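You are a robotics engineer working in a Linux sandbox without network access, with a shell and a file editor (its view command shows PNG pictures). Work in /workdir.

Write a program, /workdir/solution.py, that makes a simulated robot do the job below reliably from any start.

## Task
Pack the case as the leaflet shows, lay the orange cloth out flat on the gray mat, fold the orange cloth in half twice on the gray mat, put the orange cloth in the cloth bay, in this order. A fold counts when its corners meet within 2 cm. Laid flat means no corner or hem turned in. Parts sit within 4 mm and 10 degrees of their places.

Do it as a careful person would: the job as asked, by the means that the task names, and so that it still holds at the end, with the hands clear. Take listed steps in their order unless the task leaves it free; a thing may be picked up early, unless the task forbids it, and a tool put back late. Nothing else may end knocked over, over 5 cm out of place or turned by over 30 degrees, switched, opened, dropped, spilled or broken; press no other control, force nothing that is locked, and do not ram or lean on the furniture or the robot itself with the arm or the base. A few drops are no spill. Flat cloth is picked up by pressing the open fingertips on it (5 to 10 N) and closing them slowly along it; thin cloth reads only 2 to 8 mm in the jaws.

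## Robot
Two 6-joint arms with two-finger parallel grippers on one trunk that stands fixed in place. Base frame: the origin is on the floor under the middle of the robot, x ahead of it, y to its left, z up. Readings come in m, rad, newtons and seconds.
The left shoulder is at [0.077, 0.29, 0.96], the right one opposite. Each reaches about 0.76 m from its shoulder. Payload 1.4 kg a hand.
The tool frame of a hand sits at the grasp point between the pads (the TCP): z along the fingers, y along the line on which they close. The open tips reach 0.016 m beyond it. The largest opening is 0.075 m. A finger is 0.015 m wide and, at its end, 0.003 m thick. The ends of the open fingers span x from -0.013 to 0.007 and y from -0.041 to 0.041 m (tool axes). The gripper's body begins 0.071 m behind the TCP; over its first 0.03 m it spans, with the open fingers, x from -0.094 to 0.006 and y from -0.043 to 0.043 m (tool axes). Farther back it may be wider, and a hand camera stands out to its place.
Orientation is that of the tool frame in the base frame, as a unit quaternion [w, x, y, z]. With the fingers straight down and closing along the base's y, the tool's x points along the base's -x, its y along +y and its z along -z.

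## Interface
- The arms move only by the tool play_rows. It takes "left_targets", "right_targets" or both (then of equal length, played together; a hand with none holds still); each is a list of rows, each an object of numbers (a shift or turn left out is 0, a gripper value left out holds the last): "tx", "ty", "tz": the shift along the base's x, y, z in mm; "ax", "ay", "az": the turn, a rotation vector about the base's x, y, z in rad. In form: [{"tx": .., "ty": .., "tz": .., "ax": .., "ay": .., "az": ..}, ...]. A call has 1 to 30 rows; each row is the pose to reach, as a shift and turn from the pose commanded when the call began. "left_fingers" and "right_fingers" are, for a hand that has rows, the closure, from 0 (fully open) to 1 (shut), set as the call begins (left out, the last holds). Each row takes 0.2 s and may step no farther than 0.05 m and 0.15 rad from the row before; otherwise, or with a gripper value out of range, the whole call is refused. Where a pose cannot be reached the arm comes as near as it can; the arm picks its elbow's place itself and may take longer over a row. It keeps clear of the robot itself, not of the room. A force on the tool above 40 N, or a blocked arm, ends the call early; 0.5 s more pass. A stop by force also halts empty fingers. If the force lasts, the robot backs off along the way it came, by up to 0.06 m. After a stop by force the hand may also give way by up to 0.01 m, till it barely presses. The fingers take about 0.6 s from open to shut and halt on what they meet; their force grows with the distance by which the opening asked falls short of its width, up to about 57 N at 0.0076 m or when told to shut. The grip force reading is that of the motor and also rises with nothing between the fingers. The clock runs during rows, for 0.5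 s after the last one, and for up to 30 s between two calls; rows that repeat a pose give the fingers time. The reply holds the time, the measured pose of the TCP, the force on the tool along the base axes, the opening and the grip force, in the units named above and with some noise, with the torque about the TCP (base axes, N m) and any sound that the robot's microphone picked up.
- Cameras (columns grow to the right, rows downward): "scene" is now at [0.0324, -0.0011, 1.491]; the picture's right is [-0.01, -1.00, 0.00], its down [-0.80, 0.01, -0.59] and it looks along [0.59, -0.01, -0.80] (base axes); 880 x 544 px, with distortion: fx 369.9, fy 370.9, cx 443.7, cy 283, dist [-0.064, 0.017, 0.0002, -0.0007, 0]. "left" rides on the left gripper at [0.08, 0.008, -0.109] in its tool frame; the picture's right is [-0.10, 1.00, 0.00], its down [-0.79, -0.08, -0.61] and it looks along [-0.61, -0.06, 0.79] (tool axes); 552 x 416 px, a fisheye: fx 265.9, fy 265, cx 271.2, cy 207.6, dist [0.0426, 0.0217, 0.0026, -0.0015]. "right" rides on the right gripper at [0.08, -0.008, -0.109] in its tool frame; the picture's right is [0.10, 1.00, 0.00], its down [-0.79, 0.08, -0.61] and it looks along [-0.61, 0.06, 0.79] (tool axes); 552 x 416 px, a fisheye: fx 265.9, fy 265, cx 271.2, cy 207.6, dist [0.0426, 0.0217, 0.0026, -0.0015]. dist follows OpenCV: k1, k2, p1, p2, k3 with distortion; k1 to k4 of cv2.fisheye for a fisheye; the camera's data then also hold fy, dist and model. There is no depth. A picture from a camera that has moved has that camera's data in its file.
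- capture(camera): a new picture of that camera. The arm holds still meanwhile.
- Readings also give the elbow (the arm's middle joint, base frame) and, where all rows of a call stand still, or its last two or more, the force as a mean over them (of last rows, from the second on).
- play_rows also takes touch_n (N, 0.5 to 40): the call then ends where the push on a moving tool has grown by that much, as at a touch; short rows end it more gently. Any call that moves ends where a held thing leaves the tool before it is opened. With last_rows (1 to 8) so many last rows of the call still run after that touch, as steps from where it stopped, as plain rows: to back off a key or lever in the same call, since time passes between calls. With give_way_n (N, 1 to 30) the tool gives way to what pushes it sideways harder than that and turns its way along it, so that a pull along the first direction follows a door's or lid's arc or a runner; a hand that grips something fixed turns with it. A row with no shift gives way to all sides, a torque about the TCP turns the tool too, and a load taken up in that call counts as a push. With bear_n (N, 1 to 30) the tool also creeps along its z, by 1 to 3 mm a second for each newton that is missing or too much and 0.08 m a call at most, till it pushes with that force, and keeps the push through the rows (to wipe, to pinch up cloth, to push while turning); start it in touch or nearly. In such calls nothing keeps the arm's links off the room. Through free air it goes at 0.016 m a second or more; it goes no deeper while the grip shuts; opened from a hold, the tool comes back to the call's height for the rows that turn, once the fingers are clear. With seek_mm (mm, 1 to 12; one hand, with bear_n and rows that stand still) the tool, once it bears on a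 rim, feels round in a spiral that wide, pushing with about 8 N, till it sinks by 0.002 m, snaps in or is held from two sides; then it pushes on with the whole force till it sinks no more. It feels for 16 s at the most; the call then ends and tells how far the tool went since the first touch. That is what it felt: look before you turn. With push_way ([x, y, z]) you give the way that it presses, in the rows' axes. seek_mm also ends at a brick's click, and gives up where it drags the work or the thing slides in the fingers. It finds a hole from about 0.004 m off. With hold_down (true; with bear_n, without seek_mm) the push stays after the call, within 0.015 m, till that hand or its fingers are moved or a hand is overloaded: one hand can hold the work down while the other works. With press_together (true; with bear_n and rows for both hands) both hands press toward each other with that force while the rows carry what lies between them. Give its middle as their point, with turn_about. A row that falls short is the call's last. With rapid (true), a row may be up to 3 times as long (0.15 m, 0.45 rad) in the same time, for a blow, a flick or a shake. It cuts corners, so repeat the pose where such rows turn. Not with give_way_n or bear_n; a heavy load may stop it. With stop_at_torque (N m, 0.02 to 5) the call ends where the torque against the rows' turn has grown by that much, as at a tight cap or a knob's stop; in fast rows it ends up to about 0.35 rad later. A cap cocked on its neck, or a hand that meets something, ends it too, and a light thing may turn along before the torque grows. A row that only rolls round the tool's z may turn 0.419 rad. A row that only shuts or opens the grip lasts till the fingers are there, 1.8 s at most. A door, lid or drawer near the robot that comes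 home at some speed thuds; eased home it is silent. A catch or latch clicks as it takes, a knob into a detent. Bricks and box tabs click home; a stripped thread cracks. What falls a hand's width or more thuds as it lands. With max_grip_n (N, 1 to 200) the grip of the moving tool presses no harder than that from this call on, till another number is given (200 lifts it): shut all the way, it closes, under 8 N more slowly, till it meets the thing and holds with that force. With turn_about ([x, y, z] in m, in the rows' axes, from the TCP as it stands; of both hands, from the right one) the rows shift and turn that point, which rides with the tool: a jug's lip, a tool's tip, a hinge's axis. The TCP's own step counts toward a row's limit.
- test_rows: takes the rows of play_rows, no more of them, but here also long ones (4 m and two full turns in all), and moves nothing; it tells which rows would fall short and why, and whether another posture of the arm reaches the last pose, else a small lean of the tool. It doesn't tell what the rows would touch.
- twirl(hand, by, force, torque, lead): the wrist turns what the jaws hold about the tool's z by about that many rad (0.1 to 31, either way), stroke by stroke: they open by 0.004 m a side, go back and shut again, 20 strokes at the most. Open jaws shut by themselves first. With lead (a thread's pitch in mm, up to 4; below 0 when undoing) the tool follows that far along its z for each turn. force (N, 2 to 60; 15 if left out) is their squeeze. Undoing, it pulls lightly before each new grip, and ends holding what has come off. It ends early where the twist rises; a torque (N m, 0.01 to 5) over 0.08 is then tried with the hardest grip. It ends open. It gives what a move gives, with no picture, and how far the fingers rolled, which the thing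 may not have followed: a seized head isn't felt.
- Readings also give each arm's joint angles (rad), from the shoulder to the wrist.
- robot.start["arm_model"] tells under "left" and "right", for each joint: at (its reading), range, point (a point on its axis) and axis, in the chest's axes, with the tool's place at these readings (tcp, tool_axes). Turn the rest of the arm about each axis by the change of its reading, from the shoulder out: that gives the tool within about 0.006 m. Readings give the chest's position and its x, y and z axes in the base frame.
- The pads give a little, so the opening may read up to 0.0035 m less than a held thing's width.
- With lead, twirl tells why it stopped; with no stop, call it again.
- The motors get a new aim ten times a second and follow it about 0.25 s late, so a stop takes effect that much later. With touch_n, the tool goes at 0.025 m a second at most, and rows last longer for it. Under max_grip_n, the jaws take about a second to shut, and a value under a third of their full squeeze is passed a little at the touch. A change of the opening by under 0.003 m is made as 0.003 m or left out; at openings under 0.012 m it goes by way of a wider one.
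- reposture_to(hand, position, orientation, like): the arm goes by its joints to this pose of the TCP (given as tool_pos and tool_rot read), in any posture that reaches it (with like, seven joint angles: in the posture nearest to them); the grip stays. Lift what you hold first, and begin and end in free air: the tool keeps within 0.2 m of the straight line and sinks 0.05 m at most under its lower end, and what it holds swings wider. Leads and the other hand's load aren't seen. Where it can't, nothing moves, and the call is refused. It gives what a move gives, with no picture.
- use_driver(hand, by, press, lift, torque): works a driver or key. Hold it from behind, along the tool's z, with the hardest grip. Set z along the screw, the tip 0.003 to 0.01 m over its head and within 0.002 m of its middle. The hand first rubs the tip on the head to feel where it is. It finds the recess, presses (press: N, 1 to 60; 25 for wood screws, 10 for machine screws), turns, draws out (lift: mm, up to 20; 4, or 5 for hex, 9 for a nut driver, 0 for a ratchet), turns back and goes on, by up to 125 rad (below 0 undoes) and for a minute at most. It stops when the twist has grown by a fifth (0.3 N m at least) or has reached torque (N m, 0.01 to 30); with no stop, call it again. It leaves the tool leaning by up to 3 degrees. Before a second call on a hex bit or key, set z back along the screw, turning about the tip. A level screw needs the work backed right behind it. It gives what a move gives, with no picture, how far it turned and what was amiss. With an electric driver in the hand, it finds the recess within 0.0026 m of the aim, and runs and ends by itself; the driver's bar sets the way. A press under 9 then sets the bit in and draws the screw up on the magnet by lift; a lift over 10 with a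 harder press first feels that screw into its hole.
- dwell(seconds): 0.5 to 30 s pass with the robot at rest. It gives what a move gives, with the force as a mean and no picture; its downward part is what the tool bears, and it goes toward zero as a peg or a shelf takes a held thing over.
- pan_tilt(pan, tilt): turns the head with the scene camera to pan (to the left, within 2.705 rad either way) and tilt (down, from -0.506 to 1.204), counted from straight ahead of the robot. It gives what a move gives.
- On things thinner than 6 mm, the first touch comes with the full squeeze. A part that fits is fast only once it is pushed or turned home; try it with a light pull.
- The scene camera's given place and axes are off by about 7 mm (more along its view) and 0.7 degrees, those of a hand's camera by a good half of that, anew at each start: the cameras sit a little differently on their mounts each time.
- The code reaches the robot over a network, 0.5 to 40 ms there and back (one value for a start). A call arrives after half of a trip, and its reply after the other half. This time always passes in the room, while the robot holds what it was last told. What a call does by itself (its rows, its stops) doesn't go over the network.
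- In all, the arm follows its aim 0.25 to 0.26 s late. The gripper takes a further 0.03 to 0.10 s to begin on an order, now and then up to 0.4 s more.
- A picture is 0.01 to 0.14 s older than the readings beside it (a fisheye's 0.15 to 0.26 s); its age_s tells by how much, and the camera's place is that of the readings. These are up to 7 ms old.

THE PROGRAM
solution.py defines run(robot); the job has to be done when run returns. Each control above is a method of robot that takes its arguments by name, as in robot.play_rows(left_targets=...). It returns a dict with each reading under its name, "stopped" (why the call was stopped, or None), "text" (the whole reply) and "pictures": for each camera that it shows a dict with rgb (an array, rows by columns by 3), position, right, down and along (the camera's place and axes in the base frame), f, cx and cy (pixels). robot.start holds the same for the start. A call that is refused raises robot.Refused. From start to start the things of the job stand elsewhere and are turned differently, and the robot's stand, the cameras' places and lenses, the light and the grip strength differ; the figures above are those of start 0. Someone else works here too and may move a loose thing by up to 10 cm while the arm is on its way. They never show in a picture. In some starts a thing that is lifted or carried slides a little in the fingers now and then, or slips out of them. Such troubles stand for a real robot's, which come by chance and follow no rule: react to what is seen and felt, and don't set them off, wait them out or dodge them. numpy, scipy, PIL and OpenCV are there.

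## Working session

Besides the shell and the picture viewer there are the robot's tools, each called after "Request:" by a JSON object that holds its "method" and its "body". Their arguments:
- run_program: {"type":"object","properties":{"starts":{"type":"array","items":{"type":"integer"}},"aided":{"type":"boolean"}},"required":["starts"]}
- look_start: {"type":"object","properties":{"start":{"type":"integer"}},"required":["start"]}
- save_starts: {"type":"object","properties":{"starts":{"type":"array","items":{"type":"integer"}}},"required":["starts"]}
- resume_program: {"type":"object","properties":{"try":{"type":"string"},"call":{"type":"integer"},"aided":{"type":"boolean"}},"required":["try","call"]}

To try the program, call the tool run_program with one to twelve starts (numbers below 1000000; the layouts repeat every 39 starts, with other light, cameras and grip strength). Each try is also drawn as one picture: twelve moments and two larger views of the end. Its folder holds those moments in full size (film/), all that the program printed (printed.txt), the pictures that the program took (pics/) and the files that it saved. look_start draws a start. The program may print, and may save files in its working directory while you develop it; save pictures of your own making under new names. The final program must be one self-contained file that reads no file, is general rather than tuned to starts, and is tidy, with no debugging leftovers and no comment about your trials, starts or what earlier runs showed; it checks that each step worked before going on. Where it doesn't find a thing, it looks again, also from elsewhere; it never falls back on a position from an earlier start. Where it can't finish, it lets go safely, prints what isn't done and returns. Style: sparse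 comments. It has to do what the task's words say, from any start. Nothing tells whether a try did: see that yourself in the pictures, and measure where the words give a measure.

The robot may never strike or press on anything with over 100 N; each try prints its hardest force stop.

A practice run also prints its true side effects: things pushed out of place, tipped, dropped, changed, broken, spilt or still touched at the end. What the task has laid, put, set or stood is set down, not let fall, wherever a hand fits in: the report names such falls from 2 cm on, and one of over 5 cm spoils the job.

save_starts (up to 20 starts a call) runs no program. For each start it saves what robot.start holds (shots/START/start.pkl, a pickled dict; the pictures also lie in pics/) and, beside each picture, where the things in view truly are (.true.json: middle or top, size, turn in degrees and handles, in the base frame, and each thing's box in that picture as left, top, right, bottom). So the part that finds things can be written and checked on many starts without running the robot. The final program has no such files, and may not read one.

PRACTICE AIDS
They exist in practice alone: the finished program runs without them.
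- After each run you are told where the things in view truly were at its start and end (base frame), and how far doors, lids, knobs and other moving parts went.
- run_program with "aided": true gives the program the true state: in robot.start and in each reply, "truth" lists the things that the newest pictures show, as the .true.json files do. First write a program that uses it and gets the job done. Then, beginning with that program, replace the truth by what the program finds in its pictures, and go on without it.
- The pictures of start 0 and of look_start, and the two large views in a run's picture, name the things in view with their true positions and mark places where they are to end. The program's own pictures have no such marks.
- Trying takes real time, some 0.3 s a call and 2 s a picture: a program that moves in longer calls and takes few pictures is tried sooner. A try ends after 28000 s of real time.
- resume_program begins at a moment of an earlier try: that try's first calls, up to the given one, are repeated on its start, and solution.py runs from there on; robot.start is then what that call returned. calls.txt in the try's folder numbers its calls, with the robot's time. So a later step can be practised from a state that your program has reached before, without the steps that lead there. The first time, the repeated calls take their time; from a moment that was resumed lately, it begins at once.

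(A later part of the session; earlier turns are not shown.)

```bash
cd /workdir; cat runs/019_start7/log.txt | tail -60; ls runs/019_start7 runs/019_start7/pics | head -80
```

```text
[89 0s]  TRUE open 0.9800 top 0.7450 corners [[118, 160, 1], [114, -104, 1], [-149, -99, 1], [-148, 168, 1]]
[91 0s] area 0.0688 [([-147, -101], 84, 0.5), ([114, -103], 88, 0.5), ([115, 160], 87, 0.3), ([-149, 166], 88, 0.5)] sides [0.2661 0.264  0.263  0.267 ] [0.372  0.3777]
[91 0s] true [0, 1, 2, 3]
[91 0s] pinch [('left', [96, 150], [1.54, 0.0, 0.0], [1.54, 0.0, 0.0], np.float64(0.0)), ('right', [96, -92], [1.55, 0.15, 0.0], [1.55, 0.15, 0.0], np.float64(0.0))] cost 0.0827
[97 180s]   pressed left miss [ 0.   0.4 -1.   2.5 -0.3  4.1] F [-2.4  0.1 10.4]
[97 180s]   pressed right miss [-1.8  0.9 -2.   2.8  5.8 -3.1] F [ 1.   0.5 10.7]
[99 186s]   shut left 0.0016 56.8000
[99 186s]   shut right 0.0021 12.6000
[100 186s] pinched TRUE open 0.9300 top 0.7560 corners [[107, 160, 0], [103, -103, 1], [-140, -98, 1], [-134, 170, 1]]
[103 189s]   carried left 0.0016 57.2000 miss [ 0.7  0.4 -1.4 -6.   5.  -1.4] F [ 4.2  0.7 -0.6]
[103 189s]   carried right 0.0021 13.4000 miss [ 0.5 -1.2 -4.8 -5.7  9.1 -1.5] F [ 2.   1.6 -1.2]
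[104 189s] top TRUE open 0.6000 top 0.8200 corners [[0, 166, 62], [-4, -102, 59], [-140, -98, 1], [-134, 170, 1]]
[107 192s]   carried left 0.0016 56.9000 miss [-0.8 -0.6 -0.9 -2.7  1.8 -1.7] F [1.1 0.3 2.4]
[107 192s]   carried right 0.0021 13.2000 miss [-0.4  0.7  0.6 -3.7  1.6 -0.6] F [ 0.4 -0.1  1.2]
[108 192s] arrived TRUE open 0.4600 top 0.7570 corners [[-105, 169, 2], [-107, -99, 2], [-141, -97, 1], [-143, 169, 1]]
[112 193s] opened TRUE open 0.4600 top 0.7520 corners [[-104, 168, 8], [-107, -97, 6], [-141, -97, 1], [-144, 169, 1]]
[117 201s]  TRUE open 0.4600 top 0.7520 corners [[-104, 168, 8], [-107, -97, 6], [-141, -97, 1], [-144, 169, 1]]
[119 201s] area 0.0337 [([-138, -98], 90, 0.3), ([-15, -100], 90, 0.2), ([-15, 173], 84, 0.7), ([-145, 165], 93, 0.4)] sides [0.0406 0.265  0.0344 0.266 ] [0.2677 0.2686]
[119 201s] true [2, 3]
[119 201s] checkpoint f1 call 119
[119 201s] pinch [('left', [-79, 150], [0.01, 0.0, 0.0], [0.01, 0.0, 0.0], np.float64(0.0))] cost 0.0000
[124 210s]   pressed left miss [-0.3  0.5  0.8  1.6 -1.9 -0.4] F [-1.6 -0.1 10.9]
[126 213s]   shut left 0.0010 57.5000
[127 213s] pinched TRUE open 0.4600 top 0.7660 corners [[-95, 167, 26], [-108, -90, 7], [-141, -91, 1], [-143, 172, 1]]
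[129 215s]   carried left 0.0010 57.4000 miss [ 2.   1.7  0.7  3.9 -2.9  0.7] F [-3.3  2.   0. ]
[130 215s] top TRUE open 0.4100 top 0.8340 corners [[-92, 43, 93], [-108, -90, 7], [-141, -91, 1], [-142, 173, 1]]
[132 218s]   carried left 0.0010 57.2000 miss [ 0.9  0.1  3.3  1.6 -3.9 -1.6] F [-3.2  3.1  1.7]
[133 218s] arrived TRUE open 0.3000 top 0.7750 corners [[-93, -70, 27], [-109, -94, 6], [-142, -94, 1], [-172, 81, 5]]
[136 219s] opened TRUE open 0.3100 top 0.7750 corners [[-90, -59, 29], [-109, -93, 6], [-142, -94, 1], [-171, 84, 1]]
[140 224s]  TRUE open 0.3100 top 0.7720 corners [[-98, -89, 4], [-109, -93, 4], [-142, -94, 1], [-171, 84, 1]]
[142 224s] area 0.0219 [([-139, -96], 89, 0.5), ([-15, -98], 88, 0.3), ([-13, 37], 118, 1.6), ([-138, 109], 103, 1.0), ([-173, 80], 81, 1.3)] sides [0.1878 0.0117 0.0332 0.1803] [0.0444 0.1876]
[142 224s] true [2, 3]
[142 224s] wall 252.2468
runs/019_start7:
calls.txt
cp_f1.pkl
film
film.png
log.txt
pics
printed.txt
rec.pkl
solution.py
views.pkl

runs/019_start7/pics:
111_scene.json
111_scene.png
112_left.json
112_left.png
113_right.json
113_right.png
117_left.json
117_left.png
118_right.json
118_right.png
124_scene.json
124_scene.png
125_left.json
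125_left.png
126_right.json
126_right.png
128_scene.json
128_scene.png
129_left.json
129_left.png
130_right.json
130_right.png
132_scene.json
132_scene.png
133_left.json
133_left.png
134_right.json
134_right.png
136_scene.json
136_scene.png
137_left.json
137_left.png
138_right.json
138_right.png
141_scene.json
141_scene.png
142_left.json
142_left.png
143_right.json
143_right.png
146_left.json
146_left.png
152_scene.json
152_scene.png
153_left.json
153_left.png
155_scene.json
155_scene.png
156_left.json
156_left.png
158_scene.json
158_scene.png
159_left.json
159_left.png
161_scene.json
161_scene.png
162_left.json
162_left.png
165_scene.json
165_scene.png
166_left.json
166_left.png
167_right.json
167_right.png
```

```bash
cd /workdir; cat src/h_pinch.py src/j_cloth.py
```

```text
NIB, JAWS = vec(0.0, 0.0, 0.014), 0.03
STIFFNESS = vec(75, 75, 75, 15, 15, 15)
# The hand as balls (tool x, y, z, radius), and the arm's as shares of its links (link, share, radius).
HAND_BALLS = np.array([(x, y, -0.085, 0.026) for x in (-0.076, -0.044, -0.012) for y in (-0.032, 0.0, 0.032)]
                      + [(-0.044, 0, -0.135, 0.04), (-0.03, 0, -0.045, 0.038), (-0.008, 0, -0.008, 0.022),
                         (0.045, 0, -0.118, 0.01), (0.086, 0, -0.116, 0.016)])
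ARM_BALLS = ((0, 0.3, 0.055), (0, 0.65, 0.055), (1, 0.0, 0.055), (1, 0.35, 0.045), (1, 0.7, 0.045), (2, 0.0, 0.05),
             (2, 1.0, 0.053))
RADII = np.r_[HAND_BALLS[:, 3], [ball[2] for ball in ARM_BALLS]].astype(np.float32)
LEANS, ROLLS = (-0.3, -0.15, 0.0, 0.15, 0.3, 0.45, 0.6, 0.72), (-0.5, -0.25, 0.0, 0.25, 0.5)


def heading_of(way):
    return float(np.arctan2(way[1], way[0]))


def towards(angle):
    return vec(np.cos(angle), np.sin(angle), 0.0)


def nib_poses(point, angles):
    """For rows of yaw, lean and roll: the tool's poses that have the lowest edge of the shut fingertips at the point."""
    R = Rotation.from_euler("ZYX", np.reshape(angles, (-1, 3)) * (1, -1, -1)).as_matrix() @ DOWN
    T = np.tile(np.eye(4), (len(R), 1, 1))
    T[:, :3, :3] = R
    T[:, :3, 3] = point - R @ NIB - (R[:, 2] @ (FINGER_FACE[:2] - NIB).T).min(1)[:, None] * UP
    return T


def balls_of(arm, T):
    """The middles of the balls that stand for the arm, for each of the tool's poses."""
    joints = arm.chain.postures(T)[2]
    links = [joints[:, k] * (1 - share) + joints[:, k + 1] * share for k, share, _ in ARM_BALLS]
    hand = HAND_BALLS[:, :3] @ T[:, :3, :3].transpose(0, 2, 1) + T[:, None, :3, 3]
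    return np.concatenate([hand, np.stack(links, 1)], 1).astype(np.float32)


def arms_apart(first, second):
    """The least gap between two arms, for each pose of the one with each of the other."""
    a, b = first.reshape(-1, 3) - first[0, 0], second.reshape(-1, 3) - first[0, 0]
    distance = np.sqrt(np.maximum(dot(a, a)[:, None] + dot(b, b) - 2 * a @ b.T, 0))
    return (distance.reshape(len(first), len(RADII), len(second), -1) - RADII[:, None, None] - RADII).min((1, 3))


class Stances:
    """The ways in which a hand can have its tips at a point: rows of yaw, lean and roll, each with its cost."""

    def __init__(self, arm, point, angles, cost):
        self.arm, self.point = arm, point
        T = nib_poses(point, angles)
        q, bend, _ = arm.chain.postures(T)
        q = q - arm.errors[:6]
        margin = np.minimum(np.minimum(q - arm.chain.limits[:, 0], arm.chain.limits[:, 1] - q).min(1), bend - 0.34)
        cost = cost + 0.4 * (np.maximum(0.3 - margin, 0) / 0.25) ** 2
        keep = np.flatnonzero(margin > 0.07)
        keep = keep[np.argsort(cost[keep])][:120]
        self.angles, self.T, self.cost = angles[keep], T[keep], cost[keep]

    def sound(self, k, room, opening, rise):
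        T = self.T[k]
        return (room.clearance(T, opening, room.around(self.point, 0.3))[0] > 0.009 and room.over_case(T, opening)
                and self.arm.ease(T) > 0 and (not rise or self.arm.ease(shifted(T, rise * UP)) > -0.03))


def best_stances(choices, room, opening, rise=0.0):
    """The cheapest stance of each hand that keeps it clear of the room and the other arm, and the cost of them."""
    if not all(len(choice.cost) for choice in choices):
        return None, np.inf
    total = choices[0].cost[:, None] + (choices[1].cost if len(choices) > 1 else 0.0)
    if len(choices) > 1:
        apart = arms_apart(*(balls_of(choice.arm, choice.T) for choice in choices))
        total = np.where(apart > 0.02, total + (np.maximum(0.045 - apart, 0) / 0.02) ** 2, np.inf)
    while np.isfinite(total.min()):
        picks = np.unravel_index(np.argmin(total), total.shape)
        unsound = [n for n, choice in enumerate(choices) if not choice.sound(picks[n], room, opening, rise)]
        if not unsound:
            return [choice.angles[k] for choice, k in zip(choices, picks)], float(total.min())
        for n in unsound:
            np.moveaxis(total, n, 0)[picks[n]] = np.inf
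    return None, np.inf


class Handling:
    """How one or two hands pinch the cloth at the first of their points and carry it through the others.

    closings are the headings along which the fingers should close, turns how far the cloth has turned at each point;
    held gives the stances of hands that hold it already."""

    def __init__(self, room, routes, closings=None, turns=None, held=None, opening=JAWS, slack=0.45):
        self.arms, self.opening, self.cost = list(routes), opening, np.inf
        self.routes = {arm: np.array(route) for arm, route in routes.items()}
        self.count = len(self.routes[self.arms[0]])
        self.turns = turns or {arm: np.zeros(self.count) for arm in self.arms}
        starts = [([held[arm] for arm in self.arms], 0.0)] if held else self._starts(room, closings, slack)
        for first, cost in starts:
            angles, cost = self._follow(room, first, cost)
            if cost < self.cost:
                self.cost, self.angles = cost, {arm: np.array(angles)[:, n] for n, arm in enumerate(self.arms)}

    def _starts(self, room, closings, slack):
        grid = np.array(list(itertools.product(np.linspace(-slack, slack, 7), LEANS, (0.0,))))
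        cost = (grid[:, 0] / slack) ** 2 + (grid[:, 1] / 0.9) ** 2
        choices = [[Stances(arm, self.routes[arm][0], grid + (wrap(closings[arm] + turn), 0, 0), cost)
                    for turn in (-np.pi / 2, np.pi / 2)] for arm in self.arms]
        return sorted((best_stances(both, room, self.opening, 0.03) for both in itertools.product(*choices)),
                      key=lambda start: start[1])

    def _follow(self, room, first, total):
        angles = [first]
        for k in range(1, self.count):
            if total >= self.cost:
                return None, np.inf
            choices, last = [], k == self.count - 1
            for n, arm in enumerate(self.arms):
                wanted, before = vec(first[n][0] + self.turns[arm][k], 0, 0), angles[-1][n]
                steps = np.r_[-0.8, -0.4, -0.2, 0, 0.2, 0.4, 0.8, wanted[0] - before[0] + vec(-0.3, -0.15, 0, 0.15, 0.3)]
                options = np.array(list(itertools.product(before[0] + steps[np.abs(steps) < 1.1], LEANS, ROLLS)))
                change = options - before - (self.turns[arm][k] - self.turns[arm][k - 1], 0, 0)
                cost = ((options - wanted) / ((0.6, 0.9, 0.3) if last else (0.8, 1.0, 0.7))) ** 2 + (change / 0.9) ** 2
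                choices.append(Stances(arm, self.routes[arm][k], options, cost.sum(1)))
            picks, cost = best_stances(choices, room, self.opening if last else 0.0, 0.03 * last)
            angles.append(picks)
            total += cost * (1 if last else 1 / self.count)
        return angles, total

    def pose(self, arm, k, shift=0.0):
        return nib_poses(self.routes[arm][k] + shift, self.angles[arm][k])[0]

    def poses(self, keys, shift=0.0):
        return {arm: [self.pose(arm, k, shift) for k in keys] for arm in self.arms}

    def above(self, room, k, height, back=0.0):
        """Poses over one of the points, drawn back toward the shoulders, turned as little as may be from those there."""
        grid = np.array(list(itertools.product((-0.3, 0, 0.3), LEANS, ROLLS)))
        choices = []
        for arm in self.arms:
            options = grid + (self.angles[arm][k][0], 0, 0)
            way = (self.routes[arm][k] - arm.base) * (1, 1, 0)
            point = self.routes[arm][k] + height * UP - unit(way) * np.clip(norm(way) - 0.27, 0, back)
            choices.append(Stances(arm, point, options, np.sum((options - self.angles[arm][k]) ** 2, 1) / 0.2))
        picks = best_stances(choices, room, self.opening)[0] or [self.angles[arm][k] for arm in self.arms]
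        return {choice.arm: nib_poses(choice.point, row)[0] for choice, row in zip(choices, picks)}


def pressing(arm, T, newtons):
    """Joint angles to command so that the tool at this pose bears down with that force."""
    q = arm.joints_for(T, arm.aimed)[0]
    return q - arm.chain.forward(q)[1][2] * newtons / STIFFNESS


SIDE, FROM_HEM, FROM_SIDE = 0.265, 0.019, 0.011


def trailing(start, end, length):
    """Points that lay a hanging cloth down taut, from where it first touches the table to the end."""
    heights, runs = vec(1.04, 0.93, 0.7, 0.45, 0.2, 0.06, 0.025, 0.0), vec(0, 0.1, 0.29, 0.5, 0.73, 0.88, 0.95, 1)
    return [start + (end - start) * run + (height * length + 0.003) * UP for height, run in zip(heights, runs)]


def rising(point, top):
    """Points that take the cloth up off the table and on to where it hangs."""
    height = top[2] - point[2]
    return [point + (top - point) * (run, run, 0) + share * height * UP
            for run, share in ((0, 0), (0, 0.12), (0.1, 0.4), (0.3, 0.7), (0.6, 0.95), (1, 1))]


class Grip:
    """Where to pinch a corner so that the ridge in the fingers runs along one of its hems."""

    def __init__(self, corner, hem):
        self.along = unit(corner.inward + (2 * hem - 1) * np.cross(corner.inward, UP))
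        self.into = unit(corner.inward - (2 * hem - 1) * np.cross(corner.inward, UP))
        self.point = corner.point + FROM_HEM * self.into + FROM_SIDE * self.along
        self.closing = heading_of(self.into)


class Folder:
    """Spreads, folds and stows the cloth."""

    def __init__(self, rig, bodies=()):
        guard = np.mgrid[0.176:0.177, -0.44:0.441:0.011, TABLE_Z:0.87:0.012].reshape(3, -1).T
        self.rig, self.site, self.room = rig, rig.site, Room(rig.site, [guard, *bodies])
        self.mat = rig.site.poses["mat"][:3, 3] + TABLE_Z * UP
        self.centre = np.clip(vec(0.385, 0.065, TABLE_Z), self.mat - (0.045, 0.06, 0), self.mat + (0.025, 0.06, 0))

    def stand_by(self, arms):
        """Sends the hands to the sides of the mat, where their cameras look at it."""
        goals = {}
        for arm in arms:
            post = vec(0.28, self.mat[1] + 0.02 + 0.35 * arm.side, 0.94)
            bearing = heading_of(post - arm.base)
            goals[arm] = pose(post, facing_down(np.clip(heading_of(self.mat - post), bearing - 1.7, bearing + 1.7), 0.1))
        self.rig.go(goals, OPEN)

    def survey(self):
        views = [self.rig.scene()]
        self.truth = true_cloth(self.rig)  # DEV
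        views += [self.rig.look(arm) for arm in self.rig.arms.values()]
        return Outline(views, self.site)

    def check(self, stopped):
        if stopped:
            raise Setback(stopped)

    def press(self, handling, newtons):
        rig, arms = self.rig, handling.arms
        log('pinch', [(a.name, ((handling.routes[a][0] - self.mat) * 1000).astype(int)[:2].tolist(), handling.angles[a][0].round(2).tolist(), handling.angles[a][-1].round(2).tolist(), round(handling.turns[a][-1], 2)) for a in arms], 'cost', handling.cost)  # DEV
        self.check(rig.go(handling.above(self.room, 0, 0.17, 0.06), handling.opening))
        self.check(rig.play(rig.lines({arm: [T] for arm, T in handling.above(self.room, 0, 0.09).items()}, 0.03, 1)))
        for arm in arms:
            rig.look(arm)
        way = {arm: [handling.pose(arm, 0, height * UP) for height in (0.03, 0.012, 0.005)] for arm in arms}
        self.check(rig.play(rig.lines(way, 0.03, 1)))
        rig.play({arm: [pressing(arm, handling.pose(arm, 0, -0.002 * share * UP), newtons * share)
                        for share in (0, 0.5, 1, 1)] for arm in arms}, free=False)
        for a in arms: log('  pressed', a.name, 'miss', (gap(handling.pose(a, 0), a.T) * 1000).round(1), 'F', a.force)  # DEV
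        for a in arms * PICS: rig.robot.capture(camera=a.name)  # DEV

    def pinch(self, handling):
        rig, arms = self.rig, handling.arms
        self.press(handling, 7.0)
        rig.hold(arms, 0.0, 1)
        rig.play(rig.lines(handling.poses([0], 0.001 * UP), rest=1), free=False)
        for a in arms: log('  shut', a.name, a.width, a.squeeze)  # DEV
        if any(arm.width < 0.0006 for arm in arms):
            self.let_go(handling, 0)
            raise Setback("the cloth was not pinched")
        for a in arms * PICS: rig.robot.capture(camera=a.name)  # DEV

    def carry(self, handling, keys, step=0.025, rest=1):
        stopped = self.rig.play(self.rig.lines(handling.poses(keys), step, rest))
        for a in handling.arms: log('  carried', a.name, a.width, a.squeeze, 'miss', (gap(handling.pose(a, keys[-1]), a.T) * 1000).round(1), 'F', a.force)  # DEV
        return stopped

    def let_go(self, handling, k=-1, newtons=0.0):
        rig, arms = self.rig, handling.arms
        if newtons:
            rig.play({arm: [pressing(arm, handling.pose(arm, k, -0.004 * UP), newtons)] * 2 for arm in arms}, free=False)
        for a in arms * PICS: rig.robot.capture(camera=a.name)  # DEV
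        rig.hold(arms, handling.opening + 0.004, 1)
        for a in arms * PICS: rig.robot.capture(camera=a.name)  # DEV
        self.withdraw(handling, k)

    def withdraw(self, handling, k=-1):
        rig, arms = self.rig, handling.arms
        near, far = handling.above(self.room, k, 0.09), handling.above(self.room, k, 0.17, 0.06)
        rig.play(rig.lines({arm: [handling.pose(arm, k, 0.03 * UP), near[arm], far[arm]] for arm in arms}))
        self.stand_by(arms)

    def dragging(self, grip, goal, partner):
        """One hand takes a corner and draws it over the table, till its hem points to another place."""
        route = [grip.point + (goal - grip.point) * run + height * UP
                 for run, height in ((0, 0), (0.1, 0.012), (0.35, 0.02), (0.65, 0.02), (0.92, 0.012), (1, 0.003))]
        turns = vec(0, 0.1, 0.4, 0.75, 1, 1) * wrap(heading_of(partner - goal) - heading_of(grip.along))
        return min((Handling(self.room, {arm: route}, {arm: grip.closing}, {arm: turns})
                    for arm in self.rig.arms.values()), key=lambda handling: handling.cost)

    def lifting(self, left, right):
        """Both hands take a corner each and lift the cloth, to lay it so that the same face is up at these corners."""
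        grips = {self.rig.left: left, self.rig.right: right}
        ahead = np.sign(np.cross(left.along, left.into)[2])
        span = min(norm(left.point - right.point), SIDE - 2 * FROM_SIDE - 0.02)
        routes, turns = {}, {}
        for arm, grip in grips.items():
            routes[arm] = rising(grip.point, self.centre + (ahead * 0.15, arm.side * span / 2, SIDE * 1.04))
            turns[arm] = vec(0, 0, 0.25, 0.6, 0.9, 1) * wrap(-arm.side * np.pi / 2 - heading_of(grip.along))
        handling = Handling(self.room, routes, {arm: grip.closing for arm, grip in grips.items()}, turns, slack=0.3)
        handling.ahead = ahead
        return handling

    def smoothing(self, first, second, run=0.028):
        """Both hands press on a corner each and slide apart."""
        corners = dict(zip(self.rig.arms.values(), sorted((first, second), key=lambda corner: -corner.point[1])))
        routes = {arm: [corner.point + reach * corner.inward for reach in (0.018, 0.018 - run)] for arm, corner in corners.items()}
        return Handling(self.room, routes, {arm: heading_of(routes[arm][0] - arm.base) + np.pi / 2 for arm in routes},
                        opening=0.012, slack=0.9)

    def smooth(self, handling, newtons=3.0):
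        self.press(handling, newtons)
        self.rig.play({arm: [pressing(arm, handling.pose(arm, 0, share * (route[1] - route[0]) - 0.002 * UP), newtons)
                             for share in np.r_[np.linspace(0, 1, 6), 1]] for arm, route in handling.routes.items()}, free=False)
        for a in handling.arms: log('  slid', a.name, (apply(a.T, NIB) - handling.routes[a][0]) * 1000, a.force)  # DEV
        self.withdraw(handling)

    def folding(self, grips, goals, height):
        """The hands take the cloth at the grips and carry it over to the goals."""
        turn = np.linspace(0, np.pi, 7)
        runs, heights = (turn / np.pi + (1 - np.cos(turn)) / 2) / 2, height * np.sin(turn) + 0.005 * turn / np.pi
        routes = {arm: grip.point + np.outer(runs, goals[arm] - grip.point) + np.outer(heights, UP) for arm, grip in grips.items()}
        return Handling(self.room, routes, {arm: grip.closing for arm, grip in grips.items()}, slack=0.3)

    def stretch(self, handling):
        """Moves the hands apart till the cloth between them holds them back; returns how far apart they are then."""
        rig, (left, right) = self.rig, handling.arms
        span = norm(handling.routes[left][-1] - handling.routes[right][-1])
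        for more in np.arange(0.012, 0.36 - span, 0.012):
            poses = {arm: handling.pose(arm, -1, (0, arm.side * more / 2, 0)) for arm in handling.arms}
            self.check(rig.play(rig.lines({arm: [T] for arm, T in poses.items()}, rest=1), free=False))
            behind = sum(arm.side * (apply(poses[arm], NIB) - apply(arm.T, NIB))[1] for arm in handling.arms)
            log('   stretch', span + more, 'behind', behind, left.width, right.width, left.force[1], right.force[1])  # DEV
            if behind > 0.009:
                return span + more - behind
        return 0.36

    def lay(self, handling):
        self.pinch(handling)
        self.carry(handling, range(1, 6), 0.03, 2)
        span = self.stretch(handling)
        for _ in range(PICS): self.rig.robot.capture(camera="scene")  # DEV
        way = vec(handling.ahead, 0, 0)
        routes = {arm: trailing(self.centre + 0.15 * way + (0, arm.side * (span / 2 - 0.001), 0),
                                self.centre - 0.118 * way + (0, arm.side * (span / 2 - 0.001), 0), SIDE - 0.01) for arm in handling.arms}
        rest = {arm: np.full(8, handling.angles[arm][0][0] + handling.turns[arm][-1] - handling.angles[arm][-1][0]) for arm in handling.arms}
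        down = Handling(self.room, routes, turns=rest, held={arm: handling.angles[arm][-1] for arm in handling.arms})
        log('down', down.cost, [down.angles[a][-1].round(2).tolist() for a in down.arms])  # DEV
        self.carry(down, range(8))
        self.let_go(down, newtons=PRESS)
```

```bash
cd /workdir; cat src/i_outline.py; cat /tmp/common.py; cat /tmp/e5.py; cat /tmp/e4.py
```

```text
def line_through(points):
    """The middle of some points, the way in which they run from first to last, and how far they stray from it."""
    middle = points.mean(0)
    _, spreads, axes = np.linalg.svd(points - middle, full_matrices=False)
    return middle, axes[0] * np.sign(axes[0] @ (points[-1] - points[0])), spreads[1] / np.sqrt(len(points))


def crossing(first, second):
    steps = np.linalg.lstsq(np.c_[first[1], -second[1]], second[0] - first[0], rcond=None)[0]
    return first[0] + steps[0] * first[1]


class Corner:
    """A point of an outline, with the straight sides that meet there; flaw is low for a corner of the hem."""

    def __init__(self, rim, index):
        self.index, self.tip = index, rim[index]
        lines = [line_through(rim.take(index + way * np.arange(6, 34), 0, mode="wrap")) for way in (-1, 1)]
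        self.sides = [line[1] for line in lines]
        self.inward = unit(sum(self.sides))
        self.angle = float(np.arccos(np.clip(self.sides[0] @ self.sides[1], -1, 1)))
        self.blunt = norm(crossing(*lines) - self.tip)
        self.point = crossing(*lines) if self.blunt < 0.006 else self.tip
        self.flaw = abs(self.angle - np.pi / 2) / 0.35 + max(self.blunt - 0.003, 0) / 0.004 + sum(
            line[2] for line in lines) / 0.002


def orange_in(view, site, xs, ys, z):
    """Which points of a level plane the view shows as cloth, and which it shows at all."""
    shade, seen = from_above(view, shades(view, site), z, xs, ys)
    orange = seen & (shade[..., 1] > 0.33) & (shade[..., 2] < 0.1 - 0.6 * shade[..., 1])
    orange = cv2.morphologyEx(orange.astype(np.uint8), cv2.MORPH_OPEN, np.ones((3, 3)))
    return cv2.morphologyEx(orange, cv2.MORPH_CLOSE, np.ones((5, 5))) > 0, seen


class Outline:
    """The cloth's rim on the table as some views show it: points a millimetre apart, anticlockwise."""

    def __init__(self, views, site, z=TABLE_Z + 0.001):
        middle = site.poses["mat"][:3, 3]
        xs, ys = middle[0] + np.arange(-0.26, 0.3, 0.001), middle[1] + np.arange(-0.56, 0.44, 0.001)
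        self.masks, self.grid = [orange_in(view, site, xs, ys, z) for view in views], (xs, ys)
        orange, seen = self.masks[0][0].astype(np.uint8), self.masks[0][1]
        found = max(cv2.findContours(orange, cv2.RETR_EXTERNAL, cv2.CHAIN_APPROX_NONE)[0], key=cv2.contourArea,
                    default=np.zeros((1, 1, 2), np.int32))
        self.area, self.corners = cv2.contourArea(found) * 1e-6, []
        if self.area < 0.001:
            return
        cells = found[:, 0, ::-1]
        rim = ndimage.gaussian_filter1d(np.c_[xs[cells[:, 0]], ys[cells[:, 1]], np.full(len(cells), TABLE_Z)], 1.0, 0,
                                        mode="wrap")
        rim = np.vstack([rim, rim[:1]])[::1 if np.sum(np.cross(rim, np.roll(rim, -1, 0))[:, 2]) > 0 else -1]
        along = np.r_[0, np.cumsum(np.linalg.norm(np.diff(rim, axis=0), axis=1))]
        self.rim = np.column_stack([np.interp(np.arange(0, along[-1], 0.001), along, rim[:, k]) for k in range(3)])
        self.middle = self.rim.mean(0)
        cells = np.round((self.rim[:, :2] - (xs[0], ys[0])) / 0.001).astype(int)
        self.free = ndimage.minimum_filter(seen, 9, mode="constant")[cells[:, 0], cells[:, 1]]
        back, on = (unit(np.roll(self.rim, way * 16, 0) - self.rim) for way in (1, -1))
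        sharp = np.where(np.cross(on, back)[:, 2] > 0, dot(back, on), -1)
        peaks = (sharp == ndimage.maximum_filter1d(sharp, 25, mode="wrap")) & (sharp > -0.8)
        clear = ndimage.minimum_filter1d(self.free, 41, mode="wrap")
        self.corners = [Corner(self.rim, index) for index in np.flatnonzero(peaks & clear)]

    def between(self, first, second):
        """The rim from one corner on to another."""
        return self.rim.take(first.index + np.arange((second.index - first.index) % len(self.rim) + 1), 0, mode="wrap")
PICS=0
PRESS=3.0
def trues(F,o):
    own=F.truth[0]; true={}
    log('area',o.area,[(((c.point-F.mat)*1000).astype(int)[:2].tolist(),round(np.degrees(c.angle)),round(float(c.flaw),1)) for c in o.corners],'sides',np.linalg.norm(own-np.roll(own,1,0),axis=1),np.linalg.norm(own[:2]-own[2:],axis=1))
    for k in range(4):
        c=min(o.corners,key=lambda c:norm((c.point-own[k])[:2]))
        if norm((c.point-own[k])[:2])<0.012: true[k]=c
    log('true',list(true)); return true
def grip(c,other):
    return max((Grip(c,h) for h in (0,1)),key=lambda g:g.along@(other.point-c.point))
def quad(o):
    """far left, far right, near right, near left"""
    return [max(o.corners,key=lambda c:c.point@vec(x,y,0)) for x,y in ((1,1),(1,-1),(-1,-1),(-1,1))]
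class G:
    def __init__(s,p,into): s.point=p; s.into=into; s.closing=heading_of(into)
def shots(F,note,arms=()):
    F.rig.scene(); true_cloth(F.rig,note)
    for a in arms: F.rig.robot.capture(camera=a.name)
def slide(F,H,k,way,newtons):
    F.rig.play({arm:[pressing(arm,H.pose(arm,k,share*way-0.004*UP),newtons) for share in np.r_[np.linspace(0,1,6),1]] for arm in H.arms},free=False)
    for a in H.arms: log('  slid',a.name,(apply(a.T,NIB)-H.routes[a][k])*1000,a.force)
PICS=0
PRESS=3.0
def trues(F,o):
    own=F.truth[0]; true={}
    log('area',o.area,[(((c.point-F.mat)*1000).astype(int)[:2].tolist(),round(np.degrees(c.angle)),round(float(c.flaw),1)) for c in o.corners],'sides',np.linalg.norm(own-np.roll(own,1,0),axis=1),np.linalg.norm(own[:2]-own[2:],axis=1))
    for k in range(4):
        c=min(o.corners,key=lambda c:norm((c.point-own[k])[:2]))
        if norm((c.point-own[k])[:2])<0.012: true[k]=c
    log('true',list(true)); return true
def grip(c,other):
    return max((Grip(c,h) for h in (0,1)),key=lambda g:g.along@(other.point-c.point))
def quad(o):
    """far left, far right, near right, near left"""
    return [max(o.corners,key=lambda c:c.point@vec(x,y,0)) for x,y in ((1,1),(1,-1),(-1,-1),(-1,1))]
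class G:
    def __init__(s,p,into): s.point=p; s.into=into; s.closing=heading_of(into)
def shots(F,note,arms=()):
    F.rig.scene(); true_cloth(F.rig,note)
    for a in arms: F.rig.robot.capture(camera=a.name)
def slide(F,H,k,way,newtons):
    F.rig.play({arm:[pressing(arm,H.pose(arm,k,share*way-0.004*UP),newtons) for share in np.r_[np.linspace(0,1,6),1]] for arm in H.arms},free=False)
    for a in H.arms: log('  slid',a.name,(apply(a.T,NIB)-H.routes[a][k])*1000,a.force)
def experiment(robot):
    rig,_=restore(robot,'/workdir/runs/017_start7/cp_s4.pkl'); F=Folder(rig); L,R=rig.left,rig.right
    o=F.survey(); trues(F,o); fl,fr,nr,nl=quad(o)
    grips={L:grip(fl,fr),R:grip(fr,fl)}; ends={L:grip(nl,nr),R:grip(nr,nl)}
    H=F.folding(grips,{a:g.point+0.014*g.into for a,g in ends.items()},0.07)
    F.pinch(H); shots(F,'pinched',H.arms); F.carry(H,range(1,4),0.02,0); shots(F,'top',H.arms); F.carry(H,range(4,7),0.02); shots(F,'arrived',H.arms)
    rig.hold(H.arms,0.034,1); shots(F,'opened',H.arms); F.withdraw(H)
    o=F.survey(); trues(F,o); checkpoint('f1',rig)
    fl,fr,nr,nl=quad(o); into=unit(fr.point+nr.point-fl.point-nl.point)
    g=G((fl.point+nl.point)/2+0.019*into,into)
    H=F.folding({L:g},{L:(fr.point+nr.point)/2-0.033*into},0.07)
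    F.pinch(H); shots(F,'pinched',H.arms); F.carry(H,range(1,4),0.02,0); shots(F,'top',H.arms); F.carry(H,range(4,7),0.02); shots(F,'arrived',H.arms)
    rig.hold(H.arms,0.034,1); shots(F,'opened',H.arms); F.withdraw(H)
    o=F.survey(); trues(F,o)
PICS=0
PRESS=3.0
def trues(F,o):
    own=F.truth[0]; true={}
    log('area',o.area,[(((c.point-F.mat)*1000).astype(int)[:2].tolist(),round(np.degrees(c.angle)),round(float(c.flaw),1)) for c in o.corners],'sides',np.linalg.norm(own-np.roll(own,1,0),axis=1),np.linalg.norm(own[:2]-own[2:],axis=1))
    for k in range(4):
        c=min(o.corners,key=lambda c:norm((c.point-own[k])[:2]))
        if norm((c.point-own[k])[:2])<0.012: true[k]=c
    log('true',list(true)); return true
def experiment(robot):
    rig=quick(robot); F=Folder(rig); F.stand_by(rig.arms.values()); sm=0
    for n in range(5):
      try:
        o=F.survey(); true=trues(F,o)
        if len(true)==4 and o.area>0.056 and max(c.flaw for c in true.values())<3:
            H=F.smoothing(true[sm%2],true[sm%2+2]); log('SMOOTH',H.cost); sm+=1; F.smooth(H); checkpoint('s%d'%n,rig); continue
        pairs=sorted([(true[k],true[(k+1)%4]) for k in range(4) if k in true and (k+1)%4 in true],key=lambda p:p[0].flaw+p[1].flaw)
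        if not pairs: break
        a,b=pairs[0]; t=_time.time()
        if (b.index-a.index)%len(o.rim)>len(o.rim)/2: a,b=b,a
        a,b=Grip(a,1),Grip(b,0)
        H=min([F.lifting(a,b),F.lifting(b,a)],key=lambda h:h.cost); log('LIFT',H.cost,_time.time()-t)
        if H.cost<(5 if n==0 else 15): F.lay(H); checkpoint('lay%d'%n,rig)
        else:
            p,q=sorted((a,b),key=lambda c:c.point[1])
            goal=vec(np.clip(p.point[0],0.3,0.43),max(min(q.point[1]-0.22,0.0),F.mat[1]-0.16),TABLE_Z)
            H=F.dragging(p,goal,q.point); log('DRAG',H.cost,goal-F.mat)
            F.pinch(H); F.carry(H,range(1,6)); F.let_go(H,newtons=PRESS)
      except Setback as e: log('SETBACK',e)
    trues(F,F.survey())
```

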